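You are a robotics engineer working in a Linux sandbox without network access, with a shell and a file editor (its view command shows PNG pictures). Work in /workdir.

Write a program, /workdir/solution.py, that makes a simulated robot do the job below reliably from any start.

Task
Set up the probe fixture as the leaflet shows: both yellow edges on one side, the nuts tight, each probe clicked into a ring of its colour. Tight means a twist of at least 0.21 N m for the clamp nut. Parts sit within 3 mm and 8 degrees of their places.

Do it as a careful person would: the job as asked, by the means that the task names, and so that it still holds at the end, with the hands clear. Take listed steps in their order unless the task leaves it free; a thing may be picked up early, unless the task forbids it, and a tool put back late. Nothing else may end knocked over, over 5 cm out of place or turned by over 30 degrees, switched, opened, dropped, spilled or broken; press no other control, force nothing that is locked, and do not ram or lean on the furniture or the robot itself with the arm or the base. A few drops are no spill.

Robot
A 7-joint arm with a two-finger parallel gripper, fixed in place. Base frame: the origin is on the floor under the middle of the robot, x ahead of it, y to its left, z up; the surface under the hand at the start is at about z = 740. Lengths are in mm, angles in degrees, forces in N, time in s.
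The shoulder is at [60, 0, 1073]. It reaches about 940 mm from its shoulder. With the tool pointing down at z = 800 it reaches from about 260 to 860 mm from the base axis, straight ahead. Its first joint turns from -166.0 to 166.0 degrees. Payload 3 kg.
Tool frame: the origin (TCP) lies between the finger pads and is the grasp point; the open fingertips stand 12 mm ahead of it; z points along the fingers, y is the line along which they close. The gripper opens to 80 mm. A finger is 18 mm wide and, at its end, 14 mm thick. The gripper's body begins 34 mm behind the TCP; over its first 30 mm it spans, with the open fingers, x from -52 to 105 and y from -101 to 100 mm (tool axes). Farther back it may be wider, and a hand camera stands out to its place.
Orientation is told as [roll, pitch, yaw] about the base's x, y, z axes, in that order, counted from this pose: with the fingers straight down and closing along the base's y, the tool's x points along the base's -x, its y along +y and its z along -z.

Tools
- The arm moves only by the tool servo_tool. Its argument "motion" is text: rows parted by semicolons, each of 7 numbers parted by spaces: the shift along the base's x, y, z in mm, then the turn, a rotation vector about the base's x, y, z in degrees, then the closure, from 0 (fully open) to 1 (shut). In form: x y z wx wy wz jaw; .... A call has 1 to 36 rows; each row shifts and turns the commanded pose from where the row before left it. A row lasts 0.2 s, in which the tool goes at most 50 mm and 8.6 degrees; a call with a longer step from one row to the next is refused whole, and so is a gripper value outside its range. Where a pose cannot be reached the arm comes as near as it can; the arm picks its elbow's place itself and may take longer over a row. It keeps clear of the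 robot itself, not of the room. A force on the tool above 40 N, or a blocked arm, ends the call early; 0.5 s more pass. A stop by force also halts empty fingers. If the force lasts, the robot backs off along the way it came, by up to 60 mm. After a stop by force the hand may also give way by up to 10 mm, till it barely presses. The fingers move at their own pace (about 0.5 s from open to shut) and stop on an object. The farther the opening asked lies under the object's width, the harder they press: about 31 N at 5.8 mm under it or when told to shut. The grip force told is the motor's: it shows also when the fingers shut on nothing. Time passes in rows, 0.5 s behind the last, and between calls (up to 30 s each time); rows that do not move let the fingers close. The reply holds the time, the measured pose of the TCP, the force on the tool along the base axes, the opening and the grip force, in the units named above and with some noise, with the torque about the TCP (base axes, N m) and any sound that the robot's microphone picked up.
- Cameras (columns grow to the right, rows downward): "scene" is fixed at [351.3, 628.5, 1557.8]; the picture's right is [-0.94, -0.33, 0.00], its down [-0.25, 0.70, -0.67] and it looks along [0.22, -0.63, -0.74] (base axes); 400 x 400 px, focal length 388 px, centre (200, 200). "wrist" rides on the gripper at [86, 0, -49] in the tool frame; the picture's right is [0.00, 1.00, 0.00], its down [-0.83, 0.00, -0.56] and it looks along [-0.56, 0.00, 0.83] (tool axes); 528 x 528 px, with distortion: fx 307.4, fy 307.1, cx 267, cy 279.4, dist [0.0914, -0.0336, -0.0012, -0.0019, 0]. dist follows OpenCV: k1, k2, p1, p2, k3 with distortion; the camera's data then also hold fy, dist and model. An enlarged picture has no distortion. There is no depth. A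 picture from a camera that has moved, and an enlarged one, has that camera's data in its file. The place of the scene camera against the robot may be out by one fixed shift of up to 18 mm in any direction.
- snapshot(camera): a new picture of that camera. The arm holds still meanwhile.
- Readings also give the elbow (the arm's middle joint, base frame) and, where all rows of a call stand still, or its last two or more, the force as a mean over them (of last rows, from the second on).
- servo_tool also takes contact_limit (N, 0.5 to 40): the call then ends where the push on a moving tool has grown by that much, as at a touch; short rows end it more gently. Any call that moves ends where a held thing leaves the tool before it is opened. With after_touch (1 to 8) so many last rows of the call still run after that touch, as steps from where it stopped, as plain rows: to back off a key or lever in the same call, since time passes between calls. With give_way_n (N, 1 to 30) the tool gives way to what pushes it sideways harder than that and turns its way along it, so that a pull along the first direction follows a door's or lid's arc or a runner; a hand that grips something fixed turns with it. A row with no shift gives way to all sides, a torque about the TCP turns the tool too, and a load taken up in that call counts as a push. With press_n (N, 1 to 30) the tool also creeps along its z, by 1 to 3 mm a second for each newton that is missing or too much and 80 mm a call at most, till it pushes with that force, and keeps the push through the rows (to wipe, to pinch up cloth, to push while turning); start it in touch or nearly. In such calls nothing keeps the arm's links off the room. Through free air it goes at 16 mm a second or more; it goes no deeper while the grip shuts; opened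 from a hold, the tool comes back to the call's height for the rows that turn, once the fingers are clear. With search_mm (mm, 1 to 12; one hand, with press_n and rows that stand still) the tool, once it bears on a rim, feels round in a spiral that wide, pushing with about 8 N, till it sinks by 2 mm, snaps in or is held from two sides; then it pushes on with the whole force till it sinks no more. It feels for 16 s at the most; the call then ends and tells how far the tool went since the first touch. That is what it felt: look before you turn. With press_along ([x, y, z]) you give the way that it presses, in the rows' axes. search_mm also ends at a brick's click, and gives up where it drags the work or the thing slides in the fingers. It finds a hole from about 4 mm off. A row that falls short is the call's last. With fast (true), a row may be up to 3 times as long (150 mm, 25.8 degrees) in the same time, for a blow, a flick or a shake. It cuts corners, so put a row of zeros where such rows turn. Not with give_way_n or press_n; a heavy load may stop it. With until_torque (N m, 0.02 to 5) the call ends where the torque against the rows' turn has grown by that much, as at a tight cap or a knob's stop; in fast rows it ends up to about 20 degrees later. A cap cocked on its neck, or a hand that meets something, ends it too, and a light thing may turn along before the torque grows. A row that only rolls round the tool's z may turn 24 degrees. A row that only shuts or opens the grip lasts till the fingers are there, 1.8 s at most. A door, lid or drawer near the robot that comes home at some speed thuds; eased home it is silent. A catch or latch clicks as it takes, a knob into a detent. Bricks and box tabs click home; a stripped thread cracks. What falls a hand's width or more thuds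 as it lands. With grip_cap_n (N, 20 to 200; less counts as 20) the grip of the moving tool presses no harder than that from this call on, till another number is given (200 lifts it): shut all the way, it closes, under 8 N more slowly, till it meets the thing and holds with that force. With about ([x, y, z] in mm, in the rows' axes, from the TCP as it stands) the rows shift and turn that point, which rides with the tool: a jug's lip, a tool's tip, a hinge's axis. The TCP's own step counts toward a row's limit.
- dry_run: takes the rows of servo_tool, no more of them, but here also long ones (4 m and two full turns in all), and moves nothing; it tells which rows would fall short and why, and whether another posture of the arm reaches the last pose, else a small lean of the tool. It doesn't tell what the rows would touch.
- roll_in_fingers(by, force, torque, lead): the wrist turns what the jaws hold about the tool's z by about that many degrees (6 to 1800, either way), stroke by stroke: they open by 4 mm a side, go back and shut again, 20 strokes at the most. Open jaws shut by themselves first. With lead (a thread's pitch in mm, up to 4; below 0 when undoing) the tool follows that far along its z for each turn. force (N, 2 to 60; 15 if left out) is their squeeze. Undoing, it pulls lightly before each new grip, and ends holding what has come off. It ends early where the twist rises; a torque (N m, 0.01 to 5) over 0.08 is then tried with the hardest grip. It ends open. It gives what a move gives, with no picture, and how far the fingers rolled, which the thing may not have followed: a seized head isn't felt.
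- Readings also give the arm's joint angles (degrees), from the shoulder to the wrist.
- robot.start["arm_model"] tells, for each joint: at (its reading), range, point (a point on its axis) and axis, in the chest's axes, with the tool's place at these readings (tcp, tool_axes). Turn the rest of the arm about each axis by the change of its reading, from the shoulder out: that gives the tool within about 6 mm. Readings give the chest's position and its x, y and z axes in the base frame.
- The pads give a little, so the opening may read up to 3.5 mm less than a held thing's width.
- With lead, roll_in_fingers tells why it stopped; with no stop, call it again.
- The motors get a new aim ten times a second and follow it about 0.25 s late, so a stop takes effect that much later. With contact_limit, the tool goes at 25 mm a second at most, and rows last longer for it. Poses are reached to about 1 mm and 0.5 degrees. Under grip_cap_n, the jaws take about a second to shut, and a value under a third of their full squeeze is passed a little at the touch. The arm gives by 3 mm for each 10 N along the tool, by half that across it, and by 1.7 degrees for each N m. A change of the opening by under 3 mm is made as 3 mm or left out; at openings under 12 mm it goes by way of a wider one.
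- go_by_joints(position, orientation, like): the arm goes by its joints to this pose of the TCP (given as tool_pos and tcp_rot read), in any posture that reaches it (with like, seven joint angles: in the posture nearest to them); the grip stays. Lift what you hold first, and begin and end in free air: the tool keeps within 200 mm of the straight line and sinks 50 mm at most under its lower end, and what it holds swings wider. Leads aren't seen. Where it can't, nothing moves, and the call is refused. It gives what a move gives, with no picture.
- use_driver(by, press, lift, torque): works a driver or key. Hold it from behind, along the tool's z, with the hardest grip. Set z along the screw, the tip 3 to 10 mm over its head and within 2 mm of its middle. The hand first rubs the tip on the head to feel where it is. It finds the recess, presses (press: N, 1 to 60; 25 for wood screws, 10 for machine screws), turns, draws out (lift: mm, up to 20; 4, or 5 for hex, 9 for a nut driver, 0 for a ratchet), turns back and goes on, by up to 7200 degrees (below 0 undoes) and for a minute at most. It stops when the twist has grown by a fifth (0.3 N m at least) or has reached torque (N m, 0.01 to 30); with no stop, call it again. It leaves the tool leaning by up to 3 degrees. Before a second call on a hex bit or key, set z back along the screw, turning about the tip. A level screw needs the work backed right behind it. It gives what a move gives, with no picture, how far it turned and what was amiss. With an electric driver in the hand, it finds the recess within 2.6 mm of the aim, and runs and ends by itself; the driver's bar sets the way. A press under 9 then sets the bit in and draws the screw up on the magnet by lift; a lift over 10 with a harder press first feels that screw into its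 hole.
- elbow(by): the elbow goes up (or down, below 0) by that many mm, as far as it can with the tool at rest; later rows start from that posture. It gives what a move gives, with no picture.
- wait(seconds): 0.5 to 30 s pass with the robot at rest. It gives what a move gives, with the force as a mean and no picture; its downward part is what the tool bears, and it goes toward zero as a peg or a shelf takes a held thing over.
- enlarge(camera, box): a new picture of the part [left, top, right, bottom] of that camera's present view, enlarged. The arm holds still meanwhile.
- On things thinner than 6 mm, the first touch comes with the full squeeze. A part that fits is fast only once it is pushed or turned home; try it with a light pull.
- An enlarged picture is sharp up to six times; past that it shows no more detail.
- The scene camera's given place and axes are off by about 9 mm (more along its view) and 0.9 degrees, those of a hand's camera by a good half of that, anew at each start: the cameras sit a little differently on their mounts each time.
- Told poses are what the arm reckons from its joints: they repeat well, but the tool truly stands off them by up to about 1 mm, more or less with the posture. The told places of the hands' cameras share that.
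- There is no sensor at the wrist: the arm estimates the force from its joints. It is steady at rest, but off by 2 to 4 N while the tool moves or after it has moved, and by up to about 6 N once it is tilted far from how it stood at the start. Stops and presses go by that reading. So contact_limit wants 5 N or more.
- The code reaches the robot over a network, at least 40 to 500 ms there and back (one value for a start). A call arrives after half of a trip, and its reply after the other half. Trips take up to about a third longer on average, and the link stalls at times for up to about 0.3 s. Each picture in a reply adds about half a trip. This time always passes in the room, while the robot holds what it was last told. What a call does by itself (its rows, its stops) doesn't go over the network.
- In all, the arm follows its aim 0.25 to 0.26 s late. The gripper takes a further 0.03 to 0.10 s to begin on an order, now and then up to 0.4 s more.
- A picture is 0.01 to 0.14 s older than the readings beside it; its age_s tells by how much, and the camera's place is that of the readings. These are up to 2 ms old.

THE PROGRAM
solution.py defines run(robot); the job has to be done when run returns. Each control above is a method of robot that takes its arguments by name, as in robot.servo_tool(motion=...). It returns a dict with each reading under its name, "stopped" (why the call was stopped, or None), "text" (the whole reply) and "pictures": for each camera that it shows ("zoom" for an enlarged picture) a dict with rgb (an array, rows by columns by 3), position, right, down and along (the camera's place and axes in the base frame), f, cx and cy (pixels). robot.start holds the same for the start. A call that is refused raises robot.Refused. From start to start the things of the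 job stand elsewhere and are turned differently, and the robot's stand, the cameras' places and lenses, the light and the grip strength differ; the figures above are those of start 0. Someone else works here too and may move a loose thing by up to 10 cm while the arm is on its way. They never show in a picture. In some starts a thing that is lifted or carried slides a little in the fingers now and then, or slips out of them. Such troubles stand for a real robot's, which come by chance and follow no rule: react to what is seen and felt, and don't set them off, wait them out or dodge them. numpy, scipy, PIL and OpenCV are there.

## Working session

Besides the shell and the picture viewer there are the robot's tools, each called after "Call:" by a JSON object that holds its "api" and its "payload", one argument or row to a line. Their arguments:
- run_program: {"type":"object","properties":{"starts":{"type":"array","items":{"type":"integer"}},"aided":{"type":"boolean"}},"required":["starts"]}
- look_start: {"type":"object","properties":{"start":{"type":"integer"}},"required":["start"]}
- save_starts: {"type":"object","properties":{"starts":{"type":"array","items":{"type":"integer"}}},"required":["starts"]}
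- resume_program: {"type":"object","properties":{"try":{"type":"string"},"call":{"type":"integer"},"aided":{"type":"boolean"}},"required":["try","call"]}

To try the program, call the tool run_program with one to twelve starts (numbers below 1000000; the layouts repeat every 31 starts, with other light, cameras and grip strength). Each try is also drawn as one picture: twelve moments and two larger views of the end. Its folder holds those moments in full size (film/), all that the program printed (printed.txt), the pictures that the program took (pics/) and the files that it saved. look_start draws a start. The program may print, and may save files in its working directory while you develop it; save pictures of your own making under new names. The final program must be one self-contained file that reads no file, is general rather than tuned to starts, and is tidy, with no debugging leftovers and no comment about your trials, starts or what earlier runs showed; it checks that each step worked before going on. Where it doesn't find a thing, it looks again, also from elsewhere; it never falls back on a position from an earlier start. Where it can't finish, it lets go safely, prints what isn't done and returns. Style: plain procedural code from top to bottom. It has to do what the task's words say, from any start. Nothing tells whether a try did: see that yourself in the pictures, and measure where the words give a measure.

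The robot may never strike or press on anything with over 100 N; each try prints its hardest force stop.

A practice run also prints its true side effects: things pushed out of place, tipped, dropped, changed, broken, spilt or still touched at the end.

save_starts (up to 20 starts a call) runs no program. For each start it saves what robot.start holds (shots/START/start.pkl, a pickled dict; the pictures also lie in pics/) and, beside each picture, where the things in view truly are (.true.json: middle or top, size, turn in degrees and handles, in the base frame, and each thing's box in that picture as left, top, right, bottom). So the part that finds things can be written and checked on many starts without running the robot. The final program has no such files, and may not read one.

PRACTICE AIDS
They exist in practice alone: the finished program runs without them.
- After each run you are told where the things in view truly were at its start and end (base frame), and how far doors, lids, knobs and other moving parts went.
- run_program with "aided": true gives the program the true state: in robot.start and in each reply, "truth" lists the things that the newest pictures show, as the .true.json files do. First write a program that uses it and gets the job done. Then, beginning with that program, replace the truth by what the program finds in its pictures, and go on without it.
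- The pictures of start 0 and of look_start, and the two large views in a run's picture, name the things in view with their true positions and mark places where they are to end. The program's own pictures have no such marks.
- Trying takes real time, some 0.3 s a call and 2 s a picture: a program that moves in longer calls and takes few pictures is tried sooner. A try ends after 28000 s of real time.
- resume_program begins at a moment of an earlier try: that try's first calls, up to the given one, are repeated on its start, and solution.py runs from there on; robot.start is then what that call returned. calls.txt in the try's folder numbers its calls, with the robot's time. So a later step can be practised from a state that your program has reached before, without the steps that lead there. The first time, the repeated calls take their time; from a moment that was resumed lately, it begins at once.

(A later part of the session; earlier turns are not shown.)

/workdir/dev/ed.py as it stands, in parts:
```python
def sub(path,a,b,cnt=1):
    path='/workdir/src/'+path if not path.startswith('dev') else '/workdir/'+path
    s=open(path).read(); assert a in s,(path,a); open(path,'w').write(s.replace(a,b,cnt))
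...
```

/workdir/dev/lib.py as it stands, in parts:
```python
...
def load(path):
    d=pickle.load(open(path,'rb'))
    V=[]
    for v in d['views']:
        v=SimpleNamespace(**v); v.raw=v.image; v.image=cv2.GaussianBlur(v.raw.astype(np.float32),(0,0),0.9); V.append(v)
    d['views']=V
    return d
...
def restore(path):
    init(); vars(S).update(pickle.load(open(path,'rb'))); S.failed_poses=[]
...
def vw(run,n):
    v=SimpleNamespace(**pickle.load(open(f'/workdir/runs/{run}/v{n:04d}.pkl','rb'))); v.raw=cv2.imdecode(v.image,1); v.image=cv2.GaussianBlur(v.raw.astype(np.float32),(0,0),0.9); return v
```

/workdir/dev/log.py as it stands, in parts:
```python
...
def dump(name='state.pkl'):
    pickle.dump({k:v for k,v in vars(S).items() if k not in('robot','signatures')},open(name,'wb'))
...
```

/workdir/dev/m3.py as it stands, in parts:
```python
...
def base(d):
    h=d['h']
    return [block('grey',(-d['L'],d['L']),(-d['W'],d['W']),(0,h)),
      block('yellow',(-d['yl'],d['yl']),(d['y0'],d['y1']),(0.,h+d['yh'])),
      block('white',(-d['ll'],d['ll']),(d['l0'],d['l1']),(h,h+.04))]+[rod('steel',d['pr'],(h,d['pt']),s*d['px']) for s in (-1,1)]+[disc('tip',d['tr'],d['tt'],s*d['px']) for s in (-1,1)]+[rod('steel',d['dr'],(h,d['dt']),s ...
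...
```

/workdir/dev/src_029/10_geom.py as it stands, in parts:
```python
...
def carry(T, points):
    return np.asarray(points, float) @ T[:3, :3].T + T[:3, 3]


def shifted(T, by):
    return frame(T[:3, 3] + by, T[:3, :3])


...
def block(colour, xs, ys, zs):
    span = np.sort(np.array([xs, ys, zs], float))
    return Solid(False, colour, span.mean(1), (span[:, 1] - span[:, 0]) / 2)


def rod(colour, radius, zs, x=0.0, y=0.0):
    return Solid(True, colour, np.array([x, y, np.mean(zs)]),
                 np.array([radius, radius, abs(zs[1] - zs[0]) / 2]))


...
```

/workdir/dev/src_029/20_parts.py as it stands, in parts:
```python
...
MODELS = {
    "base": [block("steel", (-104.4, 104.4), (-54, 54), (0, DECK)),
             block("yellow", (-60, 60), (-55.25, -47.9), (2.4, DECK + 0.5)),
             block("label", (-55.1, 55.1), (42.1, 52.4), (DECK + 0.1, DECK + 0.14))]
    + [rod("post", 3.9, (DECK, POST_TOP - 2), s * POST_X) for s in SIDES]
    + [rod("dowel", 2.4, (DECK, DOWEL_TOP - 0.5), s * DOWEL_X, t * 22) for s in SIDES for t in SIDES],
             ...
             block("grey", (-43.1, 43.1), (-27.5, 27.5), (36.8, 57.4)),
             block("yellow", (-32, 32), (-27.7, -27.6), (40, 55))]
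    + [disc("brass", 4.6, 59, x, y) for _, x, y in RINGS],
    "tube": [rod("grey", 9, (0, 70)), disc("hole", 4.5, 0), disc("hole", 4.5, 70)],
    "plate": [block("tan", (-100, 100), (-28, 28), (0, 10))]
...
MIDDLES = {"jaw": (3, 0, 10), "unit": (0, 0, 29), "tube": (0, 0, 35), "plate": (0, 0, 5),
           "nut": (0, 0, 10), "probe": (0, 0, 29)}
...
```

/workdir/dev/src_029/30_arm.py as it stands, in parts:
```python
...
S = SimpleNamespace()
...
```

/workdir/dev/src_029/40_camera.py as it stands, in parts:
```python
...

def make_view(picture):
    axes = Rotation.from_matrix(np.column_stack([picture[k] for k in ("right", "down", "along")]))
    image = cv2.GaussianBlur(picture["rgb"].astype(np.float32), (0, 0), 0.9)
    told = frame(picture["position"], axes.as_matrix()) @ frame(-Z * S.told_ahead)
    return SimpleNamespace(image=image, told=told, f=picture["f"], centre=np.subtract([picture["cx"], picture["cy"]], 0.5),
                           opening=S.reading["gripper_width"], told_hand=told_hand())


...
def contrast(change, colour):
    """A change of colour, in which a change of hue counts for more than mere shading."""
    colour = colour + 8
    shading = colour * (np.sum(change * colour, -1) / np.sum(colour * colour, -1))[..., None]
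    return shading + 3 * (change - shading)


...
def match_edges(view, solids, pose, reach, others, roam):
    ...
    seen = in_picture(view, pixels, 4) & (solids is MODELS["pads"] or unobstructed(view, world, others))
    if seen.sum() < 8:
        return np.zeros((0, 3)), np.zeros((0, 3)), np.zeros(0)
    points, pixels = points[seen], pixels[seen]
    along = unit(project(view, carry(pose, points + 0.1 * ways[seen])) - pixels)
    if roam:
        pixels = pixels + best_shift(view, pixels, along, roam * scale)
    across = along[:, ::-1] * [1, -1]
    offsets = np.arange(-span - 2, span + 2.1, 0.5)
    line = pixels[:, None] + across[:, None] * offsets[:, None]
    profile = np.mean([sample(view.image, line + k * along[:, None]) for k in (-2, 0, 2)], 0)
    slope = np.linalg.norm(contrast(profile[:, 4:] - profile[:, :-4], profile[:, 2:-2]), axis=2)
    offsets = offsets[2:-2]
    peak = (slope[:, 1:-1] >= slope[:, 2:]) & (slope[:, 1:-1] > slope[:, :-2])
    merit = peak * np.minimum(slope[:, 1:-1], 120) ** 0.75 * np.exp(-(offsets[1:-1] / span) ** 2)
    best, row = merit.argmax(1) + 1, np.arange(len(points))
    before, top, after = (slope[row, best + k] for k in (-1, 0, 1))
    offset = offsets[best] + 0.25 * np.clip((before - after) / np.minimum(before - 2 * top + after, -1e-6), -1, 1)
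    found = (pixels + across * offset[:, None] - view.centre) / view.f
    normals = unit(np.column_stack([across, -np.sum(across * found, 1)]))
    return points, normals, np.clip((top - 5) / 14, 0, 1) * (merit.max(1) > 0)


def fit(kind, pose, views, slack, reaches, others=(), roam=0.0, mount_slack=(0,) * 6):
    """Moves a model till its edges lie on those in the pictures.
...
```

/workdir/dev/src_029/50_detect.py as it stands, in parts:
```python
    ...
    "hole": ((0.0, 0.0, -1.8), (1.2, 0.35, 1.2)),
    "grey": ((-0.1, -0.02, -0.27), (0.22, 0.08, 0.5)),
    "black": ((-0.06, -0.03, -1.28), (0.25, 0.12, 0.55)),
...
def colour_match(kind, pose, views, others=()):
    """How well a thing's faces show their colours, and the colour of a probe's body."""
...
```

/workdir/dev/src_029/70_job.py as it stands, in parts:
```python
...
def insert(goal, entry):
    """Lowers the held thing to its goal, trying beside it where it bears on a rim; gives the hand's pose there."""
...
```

```bash
cd /workdir && python - <<'E'
import sys; sys.path.insert(0,'dev')
from ed import *
sub('40_camera.py','''    offsets = np.arange(-span - 2, span + 2.1, 0.5)
''','''    offsets = np.arange(-span - 5, span + 5.1, 0.5)
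''')
sub('40_camera.py','''    slope = np.linalg.norm(contrast(profile[:, 4:] - profile[:, :-4], profile[:, 2:-2]), axis=2)
    offsets = offsets[2:-2]
    peak = (slope[:, 1:-1] >= slope[:, 2:]) & (slope[:, 1:-1] > slope[:, :-2])
    merit = peak * np.minimum(slope[:, 1:-1], 120) ** 0.75 * np.exp(-(offsets[1:-1] / span) ** 2)
''','''    change, shading = profile[:, 10:-6] - profile[:, 6:-10], (profile[:, 16:] - profile[:, :-16]) / 4
    slope, crisp = (np.linalg.norm(contrast(c, profile[:, 8:-8]), axis=2) for c in (change, change - shading))
    offsets, crisp = offsets[8:-8], np.minimum(slope, CRISP * crisp)
    peak = (slope[:, 1:-1] >= slope[:, 2:]) & (slope[:, 1:-1] > slope[:, :-2])
    merit = peak * np.minimum(crisp[:, 1:-1], 120) ** 0.75 * np.exp(-(offsets[1:-1] / span) ** 2)
''')
sub('40_camera.py','np.clip((top - 5) / 14, 0, 1) * (merit.max(1) > 0)','np.clip((crisp[row, best] - 5) / 14, 0, 1) * (merit.max(1) > 0)')
sub('40_camera.py','def make_view','CRISP=2.2\ndef make_view')
sub('20_parts.py','block("yellow", (-32, 32), (-27.7, -27.6), (40, 55))','block("tag", (-32, 32), (-27.7, -27.6), (40, 55))')
sub('20_parts.py','"tube": [rod("grey", 9, (0, 70))','"tube": [rod("metal", 9, (0, 70))')
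sub('50_detect.py','''    "grey": ((-0.1''','''    "metal": ((-0.2, -0.035, -0.52), (0.33, 0.09, 0.55)),
    "grey": ((-0.1''')
E
cat > dev/t47.py <<'E'
exec(open('/workdir/dev/lib.py').read())
D=pickle.load(open('/tmp/exset.pkl','rb')); from collections import defaultdict
res=defaultdict(list); part=int(sys.argv[1])
for r in D[part::2]:
    if r.run=='031_start1' and r.n>2900 or r.kind=='probe' and r.n%3: continue
    restore(f'runs/{r.run}/s{r.state:04d}.pkl'); V=[vw(r.run,k) for k in r.views]; others=[(MODELS[t.kind],t.pose) for t in S.things if not t.loose]
    S.table_colour=r.near; out=[]; pose=shifted(S.base.pose@r.local,[1.5,-1,1])
    for CRISP in (1e3,3,2.2):
        p,s=fit(r.kind,pose,V,[4,4,4,8,8,8],[2.5,2,1.5,1,.7],others,roam=8); out.append((s,np.linalg.norm(carry(p,MIDDLES[r.kind])-carry(S.base.pose@r.local,MIDDLES[r.kind]))))
    r.out=np.array(out); r.col=colour_match(r.kind,p,V,others)[0]; res[0].append(r)
pickle.dump(res[0],open(f'/tmp/t47_{part}.pkl','wb'))
E
(OMP_NUM_THREADS=1 python dev/t47.py 0 & OMP_NUM_THREADS=1 python dev/t47.py 1; wait); cat > dev/t48.py <<'E'
exec(open('/workdir/dev/lib.py').read())
D=sum([pickle.load(open(f'/tmp/t47_{k}.pkl','rb')) for k in (0,1)],[])
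for kind in MIDDLES:
    R=[r for r in D if r.kind==kind and r.ok and (r.depth<-2.5).mean()<.05]; o=np.array([r.out for r in R])
    print(kind,len(R),*[np.percentile(o[:,k,0],[0,10,50]) for k in range(3)],'d',*[np.percentile(o[:,k,1],[50,90,100]) for k in range(3)],'col',np.percentile([r.col for r in R],[0,10,50]))
for r in D:
    if r.kind=='tube' and (not r.ok or abs(r.local[2,2])<.5): print(r.run,r.n,r.ok,r.local[:3,3].round(),r.out[:,0],r.out[:,1],round(r.col,2),round((r.depth<-2.5).mean(),2))
E
python dev/t48.py
```

```text
jaw 59 [0.77 0.84 0.89] [0.77 0.84 0.89] [0.77 0.84 0.89] d [0.   0.01 0.04] [0.01 0.01 0.03] [0.01 0.01 0.03] col [0.74 0.81 0.85]
unit 26 [0.84 0.87 0.91] [0.84 0.87 0.91] [0.83 0.87 0.91] d [0.   0.01 0.07] [0.   0.01 0.07] [0.   0.02 0.07] col [0.71 0.76 0.81]
tube 56 [0.25 0.8  0.92] [0.19 0.8  0.92] [0.15 0.8  0.92] d [0.01 0.08 6.68] [0.01 0.08 5.38] [0.01 0.08 5.16] col [0.42 0.64 0.77]
plate 28 [0.57 0.89 0.93] [0.57 0.89 0.93] [0.59 0.89 0.93] d [0.   0.01 0.46] [0.   0.01 0.46] [0.   0.01 0.2 ] col [0.65 0.73 0.79]
nut 74 [0.72 0.91 0.97] [0.72 0.89 0.96] [0.72 0.9  0.96] d [0.01 0.03 0.15] [0.01 0.03 0.16] [0.01 0.04 0.1 ] col [0.57 0.68 0.84]
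probe 109 [0.73 0.88 0.93] [0.73 0.87 0.92] [0.71 0.87 0.92] d [0.01 0.04 0.2 ] [0.02 0.05 0.19] [0.02 0.05 0.27] col [0.62 0.73 0.83]
026_start12 89 False [-340.  -92.    4.] [0.53 0.41 0.4 ] [1.36 0.62 0.71] 0.44 0.32
027_start12 87 False [-360.  -95.   15.] [0.16 0.33 0.34] [5.49 6.95 6.46] 0.19 0.05
027_start12 99 False [-387.  -97.   14.] [0.73 0.69 0.68] [9.99 9.97 9.98] 0.25 0.16
031_start1 648 False [258. -91.  13.] [0.29 0.23 0.28] [4.03 4.01 4.22] 0.43 0.16
031_start1 666 False [-39.  42.  34.] [0.55 0.55 0.54] [2.91 2.82 2.84] 0.54 0.39
031_start1 684 False [-509. -138.   13.] [0.48 0.44 0.38] [0.11 0.55 1.48] 0.69 0.06
031_start1 702 False [-103.   43.   18.] [0.44 0.4  0.36] [2.27 2.25 2.16] 0.54 0.25
031_start1 870 False [  22. -380.    2.] [0.35 0.35 0.35] [1.36 0.5  0.32] 0.88 0.32
031_start1 1147 False [-105.   47.   18.] [0.71 0.72 0.68] [4.09 3.92 3.91] 0.67 0.2
031_start1 1217 False [72. 58. 22.] [0.19 0.17 0.17] [0.52 0.56 2.  ] 0.54 0.0
031_start1 1467 False [33. 51.  8.] [0.81 0.81 0.78] [0.82 0.97 0.76] 0.69 0.17
031_start1 1759 False [  22. -376.    2.] [0.35 0.34 0.35] [1.57 0.53 0.56] 0.88 0.35
031_start1 1965 False [-104.   47.   14.] [0.62 0.86 0.87] [14.04 11.5  11.54] 0.89 0.23
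031_start1 2072 True [105. -15.   2.] [0.56 0.54 0.51] [2.71 2.66 2.61] 0.58 0.53
031_start1 2091 False [-46.  45.  19.] [0.51 0.49 0.48] [2.22 1.88 1.87] 0.62 0.05
031_start1 2109 False [-21. -34.  16.] [0.58 0.59 0.58] [0.84 0.91 0.93] 0.5 0.29
031_start1 2268 False [300. -83.   5.] [0.66 0.62 0.61] [2.16 2.24 2.35] 0.38 0.39
031_start1 2396 False [-105.   51.   16.] [0.38 0.35 0.39] [ 6.64  7.04 10.15] 0.64 0.12
031_start1 2438 False [-342. -106.   27.] [0.44 0.41 0.4 ] [17.53 17.51 17.28] 0.36 0.0
031_start1 2502 False [-14.  57.  16.] [0.38 0.38 0.38] [1.75 1.71 1.58] 0.5 0.1
031_start1 2716 False [295. -86.  10.] [0.56 0.59 0.54] [7.   6.91 6.83] 0.24 0.07
031_start1 2798 True [-517. -151.    9.] [0.25 0.19 0.15] [6.68 5.38 5.16] 0.42 0.0
031_start124 190 False [-370.  -84.    5.] [0.85 0.81 0.82] [0.07 0.08 0.08] 0.34 0.26
031_start16 215 False [254. -91.   9.] [0.74 0.73 0.7 ] [4.59 4.66 4.77] 0.41 0.05
031_start30 138 False [-83.  49.   0.] [0.79 0.66 0.6 ] [1.15 1.6  5.27] 0.88 0.36
026_start12 83 False [-361.  -96.    9.] [0.47 0.57 0.54] [4.66 4.85 4.8 ] 0.19 0.09
027_start12 93 False [-340.  -95.   11.] [0.29 0.38 0.35] [5.27 1.38 1.92] 0.29 0.17
027_start14 126 False [-340.  -93.   10.] [0.3  0.27 0.27] [2.68 2.62 2.59] 0.21 0.1
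031_start1 639 False [-258.  226.    3.] [0.69 0.67 0.66] [2.75 2.94 3.  ] 0.49 0.51
031_start1 657 False [295. -92.   8.] [0.54 0.54 0.53] [6.81 6.9  7.  ] 0.34 0.05
031_start1 675 False [-422.   70.   10.] [0.75 0.75 0.73] [0.11 0.1  0.14] 0.78 0.0
031_start1 693 False [-508. -140.    5.] [0.68 0.68 0.65] [0.02 0.01 0.01] 0.44 0.16
031_start1 711 False [-36. -40.  22.] [0.36 0.37 0.36] [0.26 0.31 0.27] 0.54 0.02
031_start1 909 False [33. 51.  5.] [0.8  0.79 0.77] [2.03 2.04 1.95] 0.74 0.31
031_start1 1129 False [-512. -133.    7.] [0.52 0.47 0.38] [0.02 0.04 0.15] 0.57 0.0
031_start1 1157 False [-105.  -46.   18.] [0.52 0.5  0.48] [0.27 0.23 0.24] 0.66 0.13
031_start1 1381 True [-41. -37.  18.] [0.7  0.7  0.69] [0.23 0.17 0.1 ] 0.93 0.2
031_start1 1720 False [-105.   47.   17.] [0.7  0.66 0.59] [9.04 8.25 8.12] 0.79 0.16
031_start1 1798 False [33. 51.  9.] [0.77 0.75 0.72] [0.15 0.17 0.26] 0.87 0.15
031_start1 2044 True [31. 48. 13.] [0.36 0.35 0.35] [3.28 2.3  2.28] 0.54 0.27
031_start1 2082 False [102. -13.  11.] [0.49 0.46 0.5 ] [1.95 1.94 0.36] 0.71 0.19
031_start1 2100 False [-98. -41.  16.] [0.44 0.42 0.42] [1.63 1.68 2.  ] 0.62 0.12
031_start1 2205 False [  91. -128.   14.] [0.55 0.55 0.55] [10.25 10.26 10.26] 0.18 0.0
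031_start1 2329 False [  71. -140.   22.] [0.45 0.44 0.44] [0.11 0.11 0.11] 0.41 0.0
031_start1 2429 False [-358. -113.   14.] [0.19 0.18 0.18] [1.53 2.52 2.14] 0.45 0.0
031_start1 2493 False [-53.  37.  27.] [0.45 0.44 0.44] [5.6  5.56 5.4 ] 0.72 0.04
031_start1 2593 False [298. -88.  11.] [0.36 0.37 0.33] [2.22 2.22 2.29] 0.28 0.13
031_start1 2771 False [-107.   50.   14.] [0.32 0.31 0.29] [5.62 5.6  5.6 ] 0.59 0.12
031_start16 206 False [252. -89.   5.] [0.72 0.72 0.71] [3.58 3.6  3.6 ] 0.36 0.12
```

```bash
cd /workdir; ls; wc -l src/*; cat src/00_head.py src/10_geom.py src/20_parts.py
```

```text
b1.txt
dev
l0.png
l1.png
l2.png
m.png
m1.png
m2.png
mj-69.png
mj111.png
mn-65.png
mn115.png
mp.png
mq-133.png
mq47.png
mu.png
pics
runs
shots
solution.py
src
start0
   12 src/00_head.py
  166 src/10_geom.py
   55 src/20_parts.py
  148 src/30_arm.py
  190 src/40_camera.py
  177 src/50_detect.py
  154 src/55_room.py
  329 src/60_look.py
  215 src/65_plan.py
  404 src/70_job.py
 1850 total
"""Sets up the probe fixture as its leaflet shows."""

from collections import Counter, namedtuple
from functools import lru_cache
from itertools import product
from types import SimpleNamespace

import cv2
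import numpy as np
from scipy.spatial.distance import cdist
from scipy.spatial.transform import Rotation

# ---------------------------------------------------------------- geometry

X, Y, Z = np.eye(3)
DOWN = np.diag([-1.0, 1.0, -1.0])


def unit(v):
    v = np.asarray(v, float)
    return v / (np.linalg.norm(v, axis=-1, keepdims=True) + 1e-12)


def turn(vector):
    """Rotation matrix of a rotation vector in degrees."""
    return cv2.Rodrigues(np.radians(np.asarray(vector, float)))[0]


def turn_between(a, b):
    """Rotation vector, in degrees, that takes the axes a to the axes b."""
    return Rotation.from_matrix(b[:3, :3] @ a[:3, :3].T).as_rotvec(degrees=True)


def angle(a, b):
    return float(np.degrees(np.arccos(np.clip(unit(a) @ unit(b), -1, 1))))


def bearing(v):
    return float(np.degrees(np.arctan2(v[1], v[0])))


def frame(place=(0, 0, 0), axes=np.eye(3)):
    T = np.eye(4)
    T[:3, :3], T[:3, 3] = axes, place
    return T


def flat_frame(x, y, z, yaw):
    return frame((x, y, z), turn(Z * yaw))


def axis_frame(place, axis):
    """A frame whose z is the given axis and whose y is level."""
    axis = unit(axis)
    side = unit(np.cross(Z, axis)) if abs(axis[2]) < 0.9999 else unit(np.cross(axis, X))
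    return frame(place, np.column_stack([np.cross(side, axis), side, axis]))


def inverse(T):
    return frame(-T[:3, :3].T @ T[:3, 3], T[:3, :3].T)


def carry(T, points):
    return np.asarray(points, float) @ T[:3, :3].T + T[:3, 3]


def shifted(T, by):
    return frame(T[:3, 3] + by, T[:3, :3])


def nudged(T, step):
    """T shifted by step[:3] and turned about its own origin by step[3:]."""
    return frame(T[:3, 3] + step[:3], turn(step[3:]) @ T[:3, :3])


# ---------------------------------------------------------------- solids

Solid = namedtuple("Solid", "round colour middle half")


def block(colour, xs, ys, zs):
    span = np.sort(np.array([xs, ys, zs], float))
    return Solid(False, colour, span.mean(1), (span[:, 1] - span[:, 0]) / 2)


def rod(colour, radius, zs, x=0.0, y=0.0):
    return Solid(True, colour, np.array([x, y, np.mean(zs)]),
                 np.array([radius, radius, abs(zs[1] - zs[0]) / 2]))


def disc(colour, radius, z, x=0.0, y=0.0):
    """A round mark, or the mouth of a hole, on a face at height z."""
    return rod(colour, radius, (z - 0.02, z + 0.02), x, y)


def distance_to(solid, points):
    """Signed distance of points from a solid."""
    q = points - solid.middle
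    if solid.round:
        q = np.stack([np.hypot(q[..., 0], q[..., 1]), q[..., 2]], -1)
    q = np.abs(q) - solid.half[-q.shape[-1]:]
    return np.linalg.norm(np.maximum(q, 0), axis=-1) + np.minimum(q.max(-1), 0)


def entry(solid, eye, points, grow=0.0):
    """Where the rays from eye (0) through points (1) enter a solid; inf if they miss it."""
    o, d, half = eye - solid.middle, points - eye, solid.half + grow
    d = np.where(np.abs(d) < 1e-9, 1e-9, d)
    a, b = (-half - o) / d, (half - o) / d
    near, far = np.minimum(a, b), np.maximum(a, b)
    if solid.round:
        dd = d[:, 0] ** 2 + d[:, 1] ** 2
        mid = -(d[:, :2] @ o[:2]) / dd
        reach = mid ** 2 - (o[:2] @ o[:2] - half[0] ** 2) / dd
        root = np.where(reach > 0, np.sqrt(np.abs(reach)), -1.0)
        near[:, 0], far[:, 0] = mid - root, mid + root
    near, far = near.max(1), far.min(1)
    return np.where((near < far) & (far > 0), near, np.inf)


def hidden(solids, eye, points, grow):
    covered = np.zeros(len(points), bool)
    for solid in solids:
        if solid.half.min() > 0.3:
            covered |= entry(solid, eye, points, grow) < 1
    return covered


def spread(half, step):
    count = max(1, int(round(2 * half / step)))
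    return ((np.arange(count) + 0.5) / count * 2 - 1) * half


def solid_edges(solid, eye, step):
    """Points on a solid's edges and on its outline as seen from eye, and their directions."""
    points, ways = [], []
    half = solid.half
    ends = [(-h, h) if h > 0.3 else (0.0,) for h in half]
    if solid.round:
        a = spread(np.pi, min(step / half[0], 0.5))
        radial = np.column_stack([np.cos(a), np.sin(a), 0 * a])
        for z in ends[2]:
            points.append(radial * half[0] + Z * z)
            ways.append(np.cross(Z, radial))
        to_eye = eye - solid.middle
        away = np.hypot(to_eye[0], to_eye[1])
        if half[2] > 0.3 and away > 1.5 * half[0]:
            for side in (-1, 1):
                a = np.arctan2(to_eye[1], to_eye[0]) + side * np.arccos(half[0] / away)
                along = spread(half[2], step)[:, None] * Z
                points.append(along + half[0] * np.array([np.cos(a), np.sin(a), 0]))
                ways.append(np.tile(Z, (len(along), 1)))
    else:
        axes = np.eye(3)
        for i in np.flatnonzero(half > 0.3):
            j, k = (i + 1) % 3, (i + 2) % 3
            along = spread(half[i], step)[:, None] * axes[i]
            for a, b in product(ends[j], ends[k]):
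                points.append(along + a * axes[j] + b * axes[k])
                ways.append(np.tile(axes[i], (len(along), 1)))
    return np.vstack(points) + solid.middle, np.vstack(ways)


def visible_edges(solids, eye, step):
    """The edges of a model that an eye sees, in the model's own frame."""
    points, ways = [], []
    for solid in solids:
        if solid.colour:
            p, w = solid_edges(solid, eye, step)
            keep = np.ones(len(p), bool)
            for other in solids:
                if other is not solid and other.colour == solid.colour:
                    keep &= distance_to(other, p) > 0.1
            points.append(p[keep])
            ways.append(w[keep])
    points, ways = np.vstack(points), np.vstack(ways)
    seen = ~hidden(solids, eye, points, -0.15) & (np.abs(np.sum(unit(points - eye) * ways, 1)) < 0.95)
    return points[seen], ways[seen]

# ---------------------------------------------------------------- the things of the job
# Each has its origin in the middle of its foot and its z upward, as it stands in the fixture.
# The base's x runs from left to right and its yellow edge is at -y.

SIDES = (-1, 1)
POST_X, POST_TOP, DOWEL_X, DOWEL_TOP, DECK = 86.0, 110.0, 54.5, 26.0, 14.0
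PLATE_FOOT, PLATE_TOP, PIN_LENGTH, PROBE_LENGTH, BOARD_TOP = 84.0, 94.0, 19.0, 45.0, 8.0
RINGS = [("grey", -33, 18), ("black", -33, 0), ("brown", -33, -18),
         ("grey", 33, 18), ("black", 33, 0), ("brown", 33, -18),
         ("blue", 0, 14), ("red", 0, -14)]
SOCKETS = list(product((-84, -28, 28, 84), (-86, -24)))
BOARD = [block("board", (-119.5, 119.5), (-139.5, 139.5), (0, BOARD_TOP)),
         block("label", (-60, 60), (-135, -124), (7.98, 8.02))]

MODELS = {
    "base": [block("steel", (-104.4, 104.4), (-54, 54), (0, DECK)),
             block("yellow", (-60, 60), (-55.25, -47.9), (2.4, DECK + 0.5)),
             block("label", (-55.1, 55.1), (42.1, 52.4), (DECK + 0.1, DECK + 0.14))]
    + [rod("post", 3.9, (DECK, POST_TOP - 2), s * POST_X) for s in SIDES]
    + [rod("dowel", 2.4, (DECK, DOWEL_TOP - 0.5), s * DOWEL_X, t * 22) for s in SIDES for t in SIDES],
    "board": BOARD,
    "nest board": BOARD
    + [block("white", (x - 5, x + 5), (60, 136), (8, 20)) for x in (-60, 60)]
    + [rod("white", 3.5, (8, 22), x, 5) for x in (-87, -31)],
    "probe board": BOARD
    + [rod("white", 8, (8, 28), x, y) for x, y in SOCKETS]
    + [disc("hole", 2.4, 28, x, y) for x, y in SOCKETS],
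    "leaflet": [block("paper", (-210, 210), (0, 300), (-0.04, 0)),
                block("steel", (60.5, 191), (11, 79.5), (0, 0.04)),
                block("tan", (63, 188.5), (27.5, 63), (0.1, 0.14)),
                block(None, (-212, 212), (-3, 302), (-200, -0.2))],
    "jaw": [block("white", (-10, 10), (-37, 37), (0, 20))]
    + [block("white", (10, 23.7), (s * 28.7, s * 36.9), (0.7, 19.2)) for s in SIDES]
    + [disc("hole", 3.5, z, 0, s * 22) for s in SIDES for z in (0, 20)],
    "unit": [block("black", (-43.3, 43.3), (-27.1, 27.1), (0, 36.8)),
             block("grey", (-43.1, 43.1), (-27.5, 27.5), (36.8, 57.4)),
             block("tag", (-32, 32), (-27.7, -27.6), (40, 55))]
    + [disc("brass", 4.6, 59, x, y) for _, x, y in RINGS],
    "tube": [rod("metal", 9, (0, 70)), disc("hole", 4.5, 0), disc("hole", 4.5, 70)],
    "plate": [block("tan", (-100, 100), (-28, 28), (0, 10))]
    + [disc("hole", 4.45, 10, s * POST_X) for s in SIDES]
    + [disc(colour, 8.35, 10, x, y) for colour, x, y in RINGS]
    + [disc("core", 3.85, 10.01, x, y) for _, x, y in RINGS],
    "nut": [rod("brass", 14, (6, 17)), rod("brass", 8.4, (0, 6)),
            disc("hole", 4.3, 0), disc("hole", 4.3, 17)],
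    "probe": [rod("body", 6, (PIN_LENGTH, 42.2)), disc("body", 6, 42.2), rod("body", 5, (42.2, PROBE_LENGTH)),
              disc("brass", 2.5, PROBE_LENGTH), rod("brass", 2, (2.3, PIN_LENGTH)), rod("brass", 0.9, (0.2, 2.3))],
    "pads": [block("pad", xs, np.multiply(s, ys), zs) for s in SIDES for xs, ys, zs in (
        ((9, 9), (49.4, 49.4), (-4, 10)), ((9, 9), (42, 47.5), (9.9, 9.9)), ((-9, -9), (41, 46), (-5.5, -5.5)),
        ((-7, 7), (48, 48), (-5.5, -5.5)), ((-9, -9), (40, 40), (-5, 0)))],
}
MIDDLES = {"jaw": (3, 0, 10), "unit": (0, 0, 29), "tube": (0, 0, 35), "plate": (0, 0, 5),
           "nut": (0, 0, 10), "probe": (0, 0, 29)}
ROUND = ("tube", "nut", "probe")
```

```bash
cd /workdir; cat src/30_arm.py src/40_camera.py
```

```text
# ---------------------------------------------------------------- the arm

UPPER_ARM, FOREARM, FOREARM_BEND, WRIST_OFFSET, HAND_LENGTH = 326.6, 392.8, 12.1, 88.0, 207.0
WRIST_RADIUS, WRIST_BULGE, FULL_OPENING = 58.0, 75.0, 80.0
HAND_BODY = [block(None, (-24, 24), (-102, 102), (-55, -34)),
             block(None, (-33, 33), (-102, 102), (-160, -55)),
             block(None, (-53, -30), (-18, 18), (-87, -45)),
             block(None, (30, 78), (-8, 8), (-103, -70)),
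             block(None, (76, 104), (-15, 15), (-89, -52)),
             block(None, (104, 116), (-15, 15), (-82, -60)),
             rod(None, 50, (-255, -105))]

S = SimpleNamespace()


class Trouble(Exception):
    """A step did not go as it should."""


def keep(reply):
    if "tool_pos" in reply:
        S.reading = reply
    return reply


def told_hand():
    axes = Rotation.from_euler("xyz", S.reading["tcp_rot"], degrees=True).as_matrix() @ DOWN
    return frame(S.reading["tool_pos"], axes)


def hand():
    """The tool's pose in the frame in which the hand camera measures."""
    return nudged(told_hand(), S.reading_offset)


def outward(place):
    return bearing(place - S.shoulder)


def distance_out(place):
    return np.hypot(*(place - S.shoulder)[:2])


def attitude(yaw, lean=(0, 0, 0)):
    return turn(lean) @ turn(Z * yaw) @ DOWN


def yaw_and_lean(T, twist):
    """Splits a pose's axes; the yaw is counted so that the last joint stands near twist."""
    lean = unit(np.cross(-Z, T[:3, 2])) * angle(-Z, T[:3, 2])
    yaw = bearing((turn(-lean) @ T[:3, :3] @ DOWN)[:, 0])
    return yaw + 360 * round((outward(T[:3, 3]) + twist - yaw) / 360), lean


def posture(T):
    """The easiest way for the arm to hold a pose: its strain (inf if there is none) and the last joint's twist."""
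    x, y, z = T[:3, :3].T
    twist = np.tile(np.arange(-106.0, 197.0, 3.0), 2)
    branch = np.repeat([-1, 1], len(twist) // 2)
    crank = np.outer(np.cos(np.radians(twist)), x) + np.outer(np.sin(np.radians(twist)), y)
    wrist = T[:3, 3] - HAND_LENGTH * z + WRIST_OFFSET * crank
    span = np.linalg.norm(wrist - S.shoulder, axis=1)
    line = unit(wrist - S.shoulder)
    below = unit(line * line[:, 2:] - Z)
    aside = np.cross(line, below)
    hinge = np.cross(z, crank)
    bend = np.arccos(np.clip((span ** 2 + FOREARM ** 2 - UPPER_ARM ** 2) / (2 * span * FOREARM), -1, 1))
    bend += np.radians(FOREARM_BEND)
    a, b, c = (np.sum(v * hinge, 1) for v in (below, aside, line))
    ratio = -c / np.tan(bend) / (np.hypot(a, b) + 1e-9)
    swing = np.arctan2(b, a) + branch * np.arccos(np.clip(ratio, -1, 1))
    swing = (swing + np.pi) % (2 * np.pi) - np.pi
    across = below * np.cos(swing)[:, None] + aside * np.sin(swing)[:, None]
    forearm = line * np.cos(bend)[:, None] + across * np.sin(bend)[:, None]
    flex = np.degrees(np.arctan2(-np.sum(forearm * crank, 1), forearm @ z))
    roll = np.degrees(np.arccos(np.clip(np.sum(np.cross(line, across) * hinge, 1), -1, 1)))
    strain = (np.abs(swing) + np.maximum(span - 690, 0) / 20 + np.maximum(5 - flex, 0) / 25
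              + np.maximum(roll - 90, 0) / 60 + np.maximum(np.abs(twist - 45) - 130, 0) / 40
              + np.maximum(330 - np.linalg.norm((wrist - S.shoulder)[:, :2], axis=1), 0) / 150)
    able = ((np.abs(ratio) <= 1) & (span < 714) & (span > 240) & (flex > -22) & (flex < 160)
            & (roll < 140) & (np.abs(swing) < 1.1))
    strain = np.where(able, strain, np.inf)
    best = strain.argmin()
    return strain[best], twist[best]


def skirting(start, goal, count):
    """Places on the straight line between two poses, but not too near the robot."""
    places = np.linspace(start[:3, 3], goal[:3, 3], count + 1)
    radial = (places - S.shoulder) * [1, 1, 0]
    out = np.linalg.norm(radial, axis=1, keepdims=True)
    return places + unit(radial) * np.maximum(min(out[0, 0], out[-1, 0], 400) - out, 0)


def way(poses, step=40.0, swing=8.0):
    """Poses, a row apart, that lead from the hand's pose through the given ones, with a rest at each."""
    at = hand()
    yaw, lean = yaw_and_lean(at, -S.reading["joint angles"][6])
    path = [at]
    for goal in poses:
        if np.allclose(goal, at):
            continue
        path += path[-1:] if len(path) > 1 else []
        strain, twist = posture(goal)
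        if not np.isfinite(strain) or np.linalg.norm(turn_between(at, goal)) < 20:
            twist = yaw - outward(at[:3, 3])
        goal_yaw, goal_lean = yaw_and_lean(goal, twist)
        turning = abs(goal_yaw - yaw) + np.linalg.norm(goal_lean - lean)
        length = 50 * np.linalg.norm(np.diff(skirting(at, goal, 50), axis=0), axis=1).max()
        count = int(max(length / step, turning / swing)) + 1
        for place, k in zip(skirting(at, goal, count)[1:], np.arange(1, count + 1) / count):
            path.append(frame(place, attitude(yaw + k * (goal_yaw - yaw), lean + k * (goal_lean - lean))))
        at, yaw, lean = goal, goal_yaw, goal_lean
    return path if len(path) > 1 else path * 2


def rows(path):
    closure = 1 - S.opening / FULL_OPENING
    steps = [[*(b[:3, 3] - a[:3, 3]), *turn_between(a, b), closure] for a, b in zip(path, path[1:])]
    return ";".join(" ".join(f"{value:.4f}" for value in step) for step in steps)


def follow(path, **options):
    for first in range(0, len(path) - 1, 36):
        reply = keep(S.robot.servo_tool(motion=rows(path[first:first + 37]), **options))
        if reply["stopped"]:
            break
    return reply


def move(*poses, step=40.0, swing=8.0, **options):
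    return follow(way(poses, step, swing), **options)


def stay(count=1, **options):
    return follow([np.eye(4)] * (count + 1), **options)


def set_fingers(opening):
    S.opening = float(np.clip(opening, 0, FULL_OPENING))
    stay()
    return S.reading["gripper_width"]


def finger_solids(opening, play=0.0):
    return [block(None, (-half, half), (s * opening / 2, s * (opening / 2 + play + thick)), zs)
            for s in SIDES for half, thick, zs in ((9, 15, (-7, 12)), (10, 21, (-15, -7)), (11, 28, (-34, -15)))]

# ---------------------------------------------------------------- the hand camera

MOUNT = frame((86.0, 0.0, -48.6), np.column_stack([Y, turn(Y * -34.22) @ -X, turn(Y * -34.22) @ Z]))


CRISP=2.2
def make_view(picture):
    axes = Rotation.from_matrix(np.column_stack([picture[k] for k in ("right", "down", "along")]))
    image = cv2.GaussianBlur(picture["rgb"].astype(np.float32), (0, 0), 0.9)
    told = frame(picture["position"], axes.as_matrix()) @ frame(-Z * S.told_ahead)
    return SimpleNamespace(image=image, told=told, f=picture["f"], centre=np.subtract([picture["cx"], picture["cy"]], 0.5),
                           opening=S.reading["gripper_width"], told_hand=told_hand())


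def camera(view):
    return view.told @ S.mount_error


def hand_in(view):
    return view.told @ inverse(MOUNT)


def project(view, points):
    q = carry(inverse(camera(view)), points)
    return q[..., :2] / np.maximum(q[..., 2:], 1.0) * view.f + view.centre


def in_picture(view, pixels, border=2.0):
    return ((pixels > border) & (pixels < len(view.image) - 1 - border)).all(-1)


def sample(image, pixels):
    return cv2.remap(image, np.asarray(pixels, np.float32), None, cv2.INTER_LINEAR,
                     borderMode=cv2.BORDER_REPLICATE)


def take(points=None):
    """An enlarged picture that holds the given points, or the whole field of the camera."""
    lens, size = S.lens, len(S.lens["rgb"])
    corner, side = np.zeros(2), size
    if points is not None:
        q = carry(inverse(hand() @ MOUNT @ S.mount_error), points)
        pixels = np.clip(q[:, :2] / np.maximum(q[:, 2:], 1.0) * lens["f"] + [lens["cx"], lens["cy"]], 0, size)
        side = np.clip(np.ptp(pixels, axis=0).max(), size / 6, size)
        corner = np.clip((pixels.min(0) + pixels.max(0) - side) / 2, 0, size - side)
    left, top, side = int(corner[0]), int(corner[1]), int(side)
    view = make_view(S.robot.enlarge(camera="wrist", box=[left, top, left + side, top + side])["pictures"]["zoom"])
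    seen, told = hand_in(view), told_hand()
    S.reading_offset = np.concatenate([seen[:3, 3] - told[:3, 3], turn_between(told, seen)])
    return view


def around(place, radius):
    return place + radius * np.vstack([np.eye(3), -np.eye(3), unit([[s, t, 0] for s in SIDES for t in SIDES])])


def viewpoint(place, distance, heading, slant, off_fingers):
    """The hand's pose for looking at a place along a heading, slant degrees off the plumb line."""
    axes = turn(Z * heading) @ turn(Y * (off_fingers - slant)) @ DOWN
    ray = turn(Y * -off_fingers) @ Z
    return frame(place - axes @ (MOUNT[:3, 3] + distance * ray), axes)


# ---------------------------------------------------------------- fitting models to pictures

def covered(models, eye, points):
    """Which points are hidden from an eye by some models, each with its pose."""
    lost = np.zeros(len(points), bool)
    for solids, pose in models:
        back = inverse(pose)
        lost |= hidden(solids, carry(back, eye), carry(back, points), -0.3 if solids[0].colour else 0.7)
    return lost


def unobstructed(view, points, others):
    """Which points the camera sees past the fingers and the other things."""
    return ~covered([(finger_solids(view.opening), hand_in(view))] + others, camera(view)[:3, 3], points)


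def contrast(change, colour):
    """A change of colour, in which a change of hue counts for more than mere shading."""
    colour = colour + 8
    shading = colour * (np.sum(change * colour, -1) / np.sum(colour * colour, -1))[..., None]
    return shading + 3 * (change - shading)


def edge_maps(image):
    """Twelve maps of how strongly edges of each direction show in a picture."""
    down, right = (contrast(cv2.Sobel(image, cv2.CV_32F, k, 1 - k) / 4, image) for k in (0, 1))
    cos2, sin2 = np.sum(down ** 2 - right ** 2, -1), np.sum(2 * down * right, -1)
    power = np.hypot(cos2, sin2) + 1e-6
    strength = power / (power + 16.0 ** 2)
    agree = [np.maximum((cos2 * np.cos(a) + sin2 * np.sin(a)) / power, 0) for a in np.arange(12) * np.pi / 6]
    return [(strength * a ** 2).astype(np.float32) for a in agree]


def edge_bin(along):
    """Which of the twelve maps holds edges that run this way (rows, columns)."""
    return np.round(np.arctan2(along[:, 0], -along[:, 1]) * 12 / np.pi).astype(int) % 12


def best_shift(view, pixels, along, roam):
    """The shift of an outline, up to roam pixels, that lays it best on the picture's edges."""
    shrink = min(1.0, 8 / roam)
    small = cv2.resize(view.image, None, fx=shrink, fy=shrink, interpolation=cv2.INTER_AREA)
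    cells = np.round((pixels[:, ::-1] + 0.5) * shrink - 0.5).astype(int).clip(0, len(small) - 1)
    maps = np.pad(np.array(edge_maps(small)), ((0, 0), (8, 8), (8, 8)))
    score = sum(maps[k, i:i + 17, j:j + 17] for k, (i, j) in zip(edge_bin(along[:, ::-1]), cells))
    away = np.hypot(*np.mgrid[-8:9, -8:9]) / (roam * shrink)
    score = cv2.GaussianBlur(score, (0, 0), 0.7) * (1 - 0.15 * away ** 2) * (away < 1.2)
    return (np.array(np.unravel_index(score.argmax(), score.shape))[::-1] - 8) / shrink


def match_edges(view, solids, pose, reach, others, roam):
    """Seeks the picture's edge within reach (mm) of each edge point of a model.

    The whole outline is first shifted by up to roam (mm). Gives the points, the normals of the planes
    through the lens and the edges found, and how clear each edge is, from 0 to 1.
    """
    eye = camera(view)[:3, 3]
    size = max(2 * s.half.max() for s in solids)
    points, ways = visible_edges(solids, carry(inverse(pose), eye), np.clip(size / 35, 1.0, 4.0))
    world = carry(pose, points)
    scale = view.f / np.linalg.norm(carry(pose, solids[0].middle) - eye)
    span = np.clip(reach * scale, 2.0, 45.0)
    pixels = project(view, world)
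    seen = in_picture(view, pixels, 4) & (solids is MODELS["pads"] or unobstructed(view, world, others))
    if seen.sum() < 8:
        return np.zeros((0, 3)), np.zeros((0, 3)), np.zeros(0)
    points, pixels = points[seen], pixels[seen]
    along = unit(project(view, carry(pose, points + 0.1 * ways[seen])) - pixels)
    if roam:
        pixels = pixels + best_shift(view, pixels, along, roam * scale)
    across = along[:, ::-1] * [1, -1]
    offsets = np.arange(-span - 5, span + 5.1, 0.5)
    line = pixels[:, None] + across[:, None] * offsets[:, None]
    profile = np.mean([sample(view.image, line + k * along[:, None]) for k in (-2, 0, 2)], 0)
    change, shading = profile[:, 10:-6] - profile[:, 6:-10], (profile[:, 16:] - profile[:, :-16]) / 4
    slope, crisp = (np.linalg.norm(contrast(c, profile[:, 8:-8]), axis=2) for c in (change, change - shading))
    offsets, crisp = offsets[8:-8], np.minimum(slope, CRISP * crisp)
    peak = (slope[:, 1:-1] >= slope[:, 2:]) & (slope[:, 1:-1] > slope[:, :-2])
    merit = peak * np.minimum(crisp[:, 1:-1], 120) ** 0.75 * np.exp(-(offsets[1:-1] / span) ** 2)
    best, row = merit.argmax(1) + 1, np.arange(len(points))
    before, top, after = (slope[row, best + k] for k in (-1, 0, 1))
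    offset = offsets[best] + 0.25 * np.clip((before - after) / np.minimum(before - 2 * top + after, -1e-6), -1, 1)
    found = (pixels + across * offset[:, None] - view.centre) / view.f
    normals = unit(np.column_stack([across, -np.sum(across * found, 1)]))
    return points, normals, np.clip((crisp[row, best] - 5) / 14, 0, 1) * (merit.max(1) > 0)


def fit(kind, pose, views, slack, reaches, others=(), roam=0.0, mount_slack=(0,) * 6):
    """Moves a model till its edges lie on those in the pictures.

    slack tells how far the pose may be out: three shifts and three turns, in the world's axes
    or as a 6 x n matrix of ways to move. Gives the pose and the share of the edges that were met.
    """
    solids = MODELS[kind]
    middle = frame(solids[0].middle)
    pose = pose @ middle
    ways = np.diag(slack) if np.ndim(slack) == 1 else np.asarray(slack)
    count = ways.shape[1]
    mount_ways = np.diag(mount_slack)
    moved = np.zeros(count + 6)
    for reach in reaches:
        matches = [match_edges(view, solids, pose @ inverse(middle), reach, list(others), roam) for view in views]
        clear = np.concatenate([m[2] for m in matches])
        if len(clear) < 8:
            return pose @ inverse(middle), 0.0
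        for bound in np.array([1, 0.3, 0, 0, 0]) * roam + 0.15 + reach / 4:
            misses, slopes = [], []
            for view, (points, normals, _) in zip(views, matches):
                world, lens = carry(pose, points - middle[:3, 3]), camera(view)
                normals = normals @ lens[:3, :3].T
                misses.append(np.sum((world - lens[:3, 3]) * normals, 1))
                of_thing = np.hstack([normals, np.radians(np.cross(world - pose[:3, 3], normals))])
                of_lens = -np.hstack([normals @ lens[:3, :3],
                                      np.radians(np.cross(world - lens[:3, 3], normals)) @ lens[:3, :3]])
                slopes.append(np.hstack([of_thing @ ways, of_lens @ mount_ways]))
            miss, slope = np.concatenate(misses), np.vstack(slopes)
            weight = clear / (1 + (miss / bound) ** 2)
            step = -np.linalg.solve(slope.T @ (slope * weight[:, None]) + np.eye(count + 6),
                                    slope.T @ (miss * weight) + moved)
            moved += step
            pose = nudged(pose, ways @ step[:count])
            S.mount_error = S.mount_error @ nudged(np.eye(4), mount_ways @ step[count:])
        roam = 0.0
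    grain = max(np.linalg.norm(pose[:3, 3] - view.told[:3, 3]) / view.f for view in views)
    met = np.minimum(2 * clear, 1) * np.exp(-(miss / (0.5 + 0.6 * grain)) ** 4)
    return pose @ inverse(middle), float(met.mean())
```

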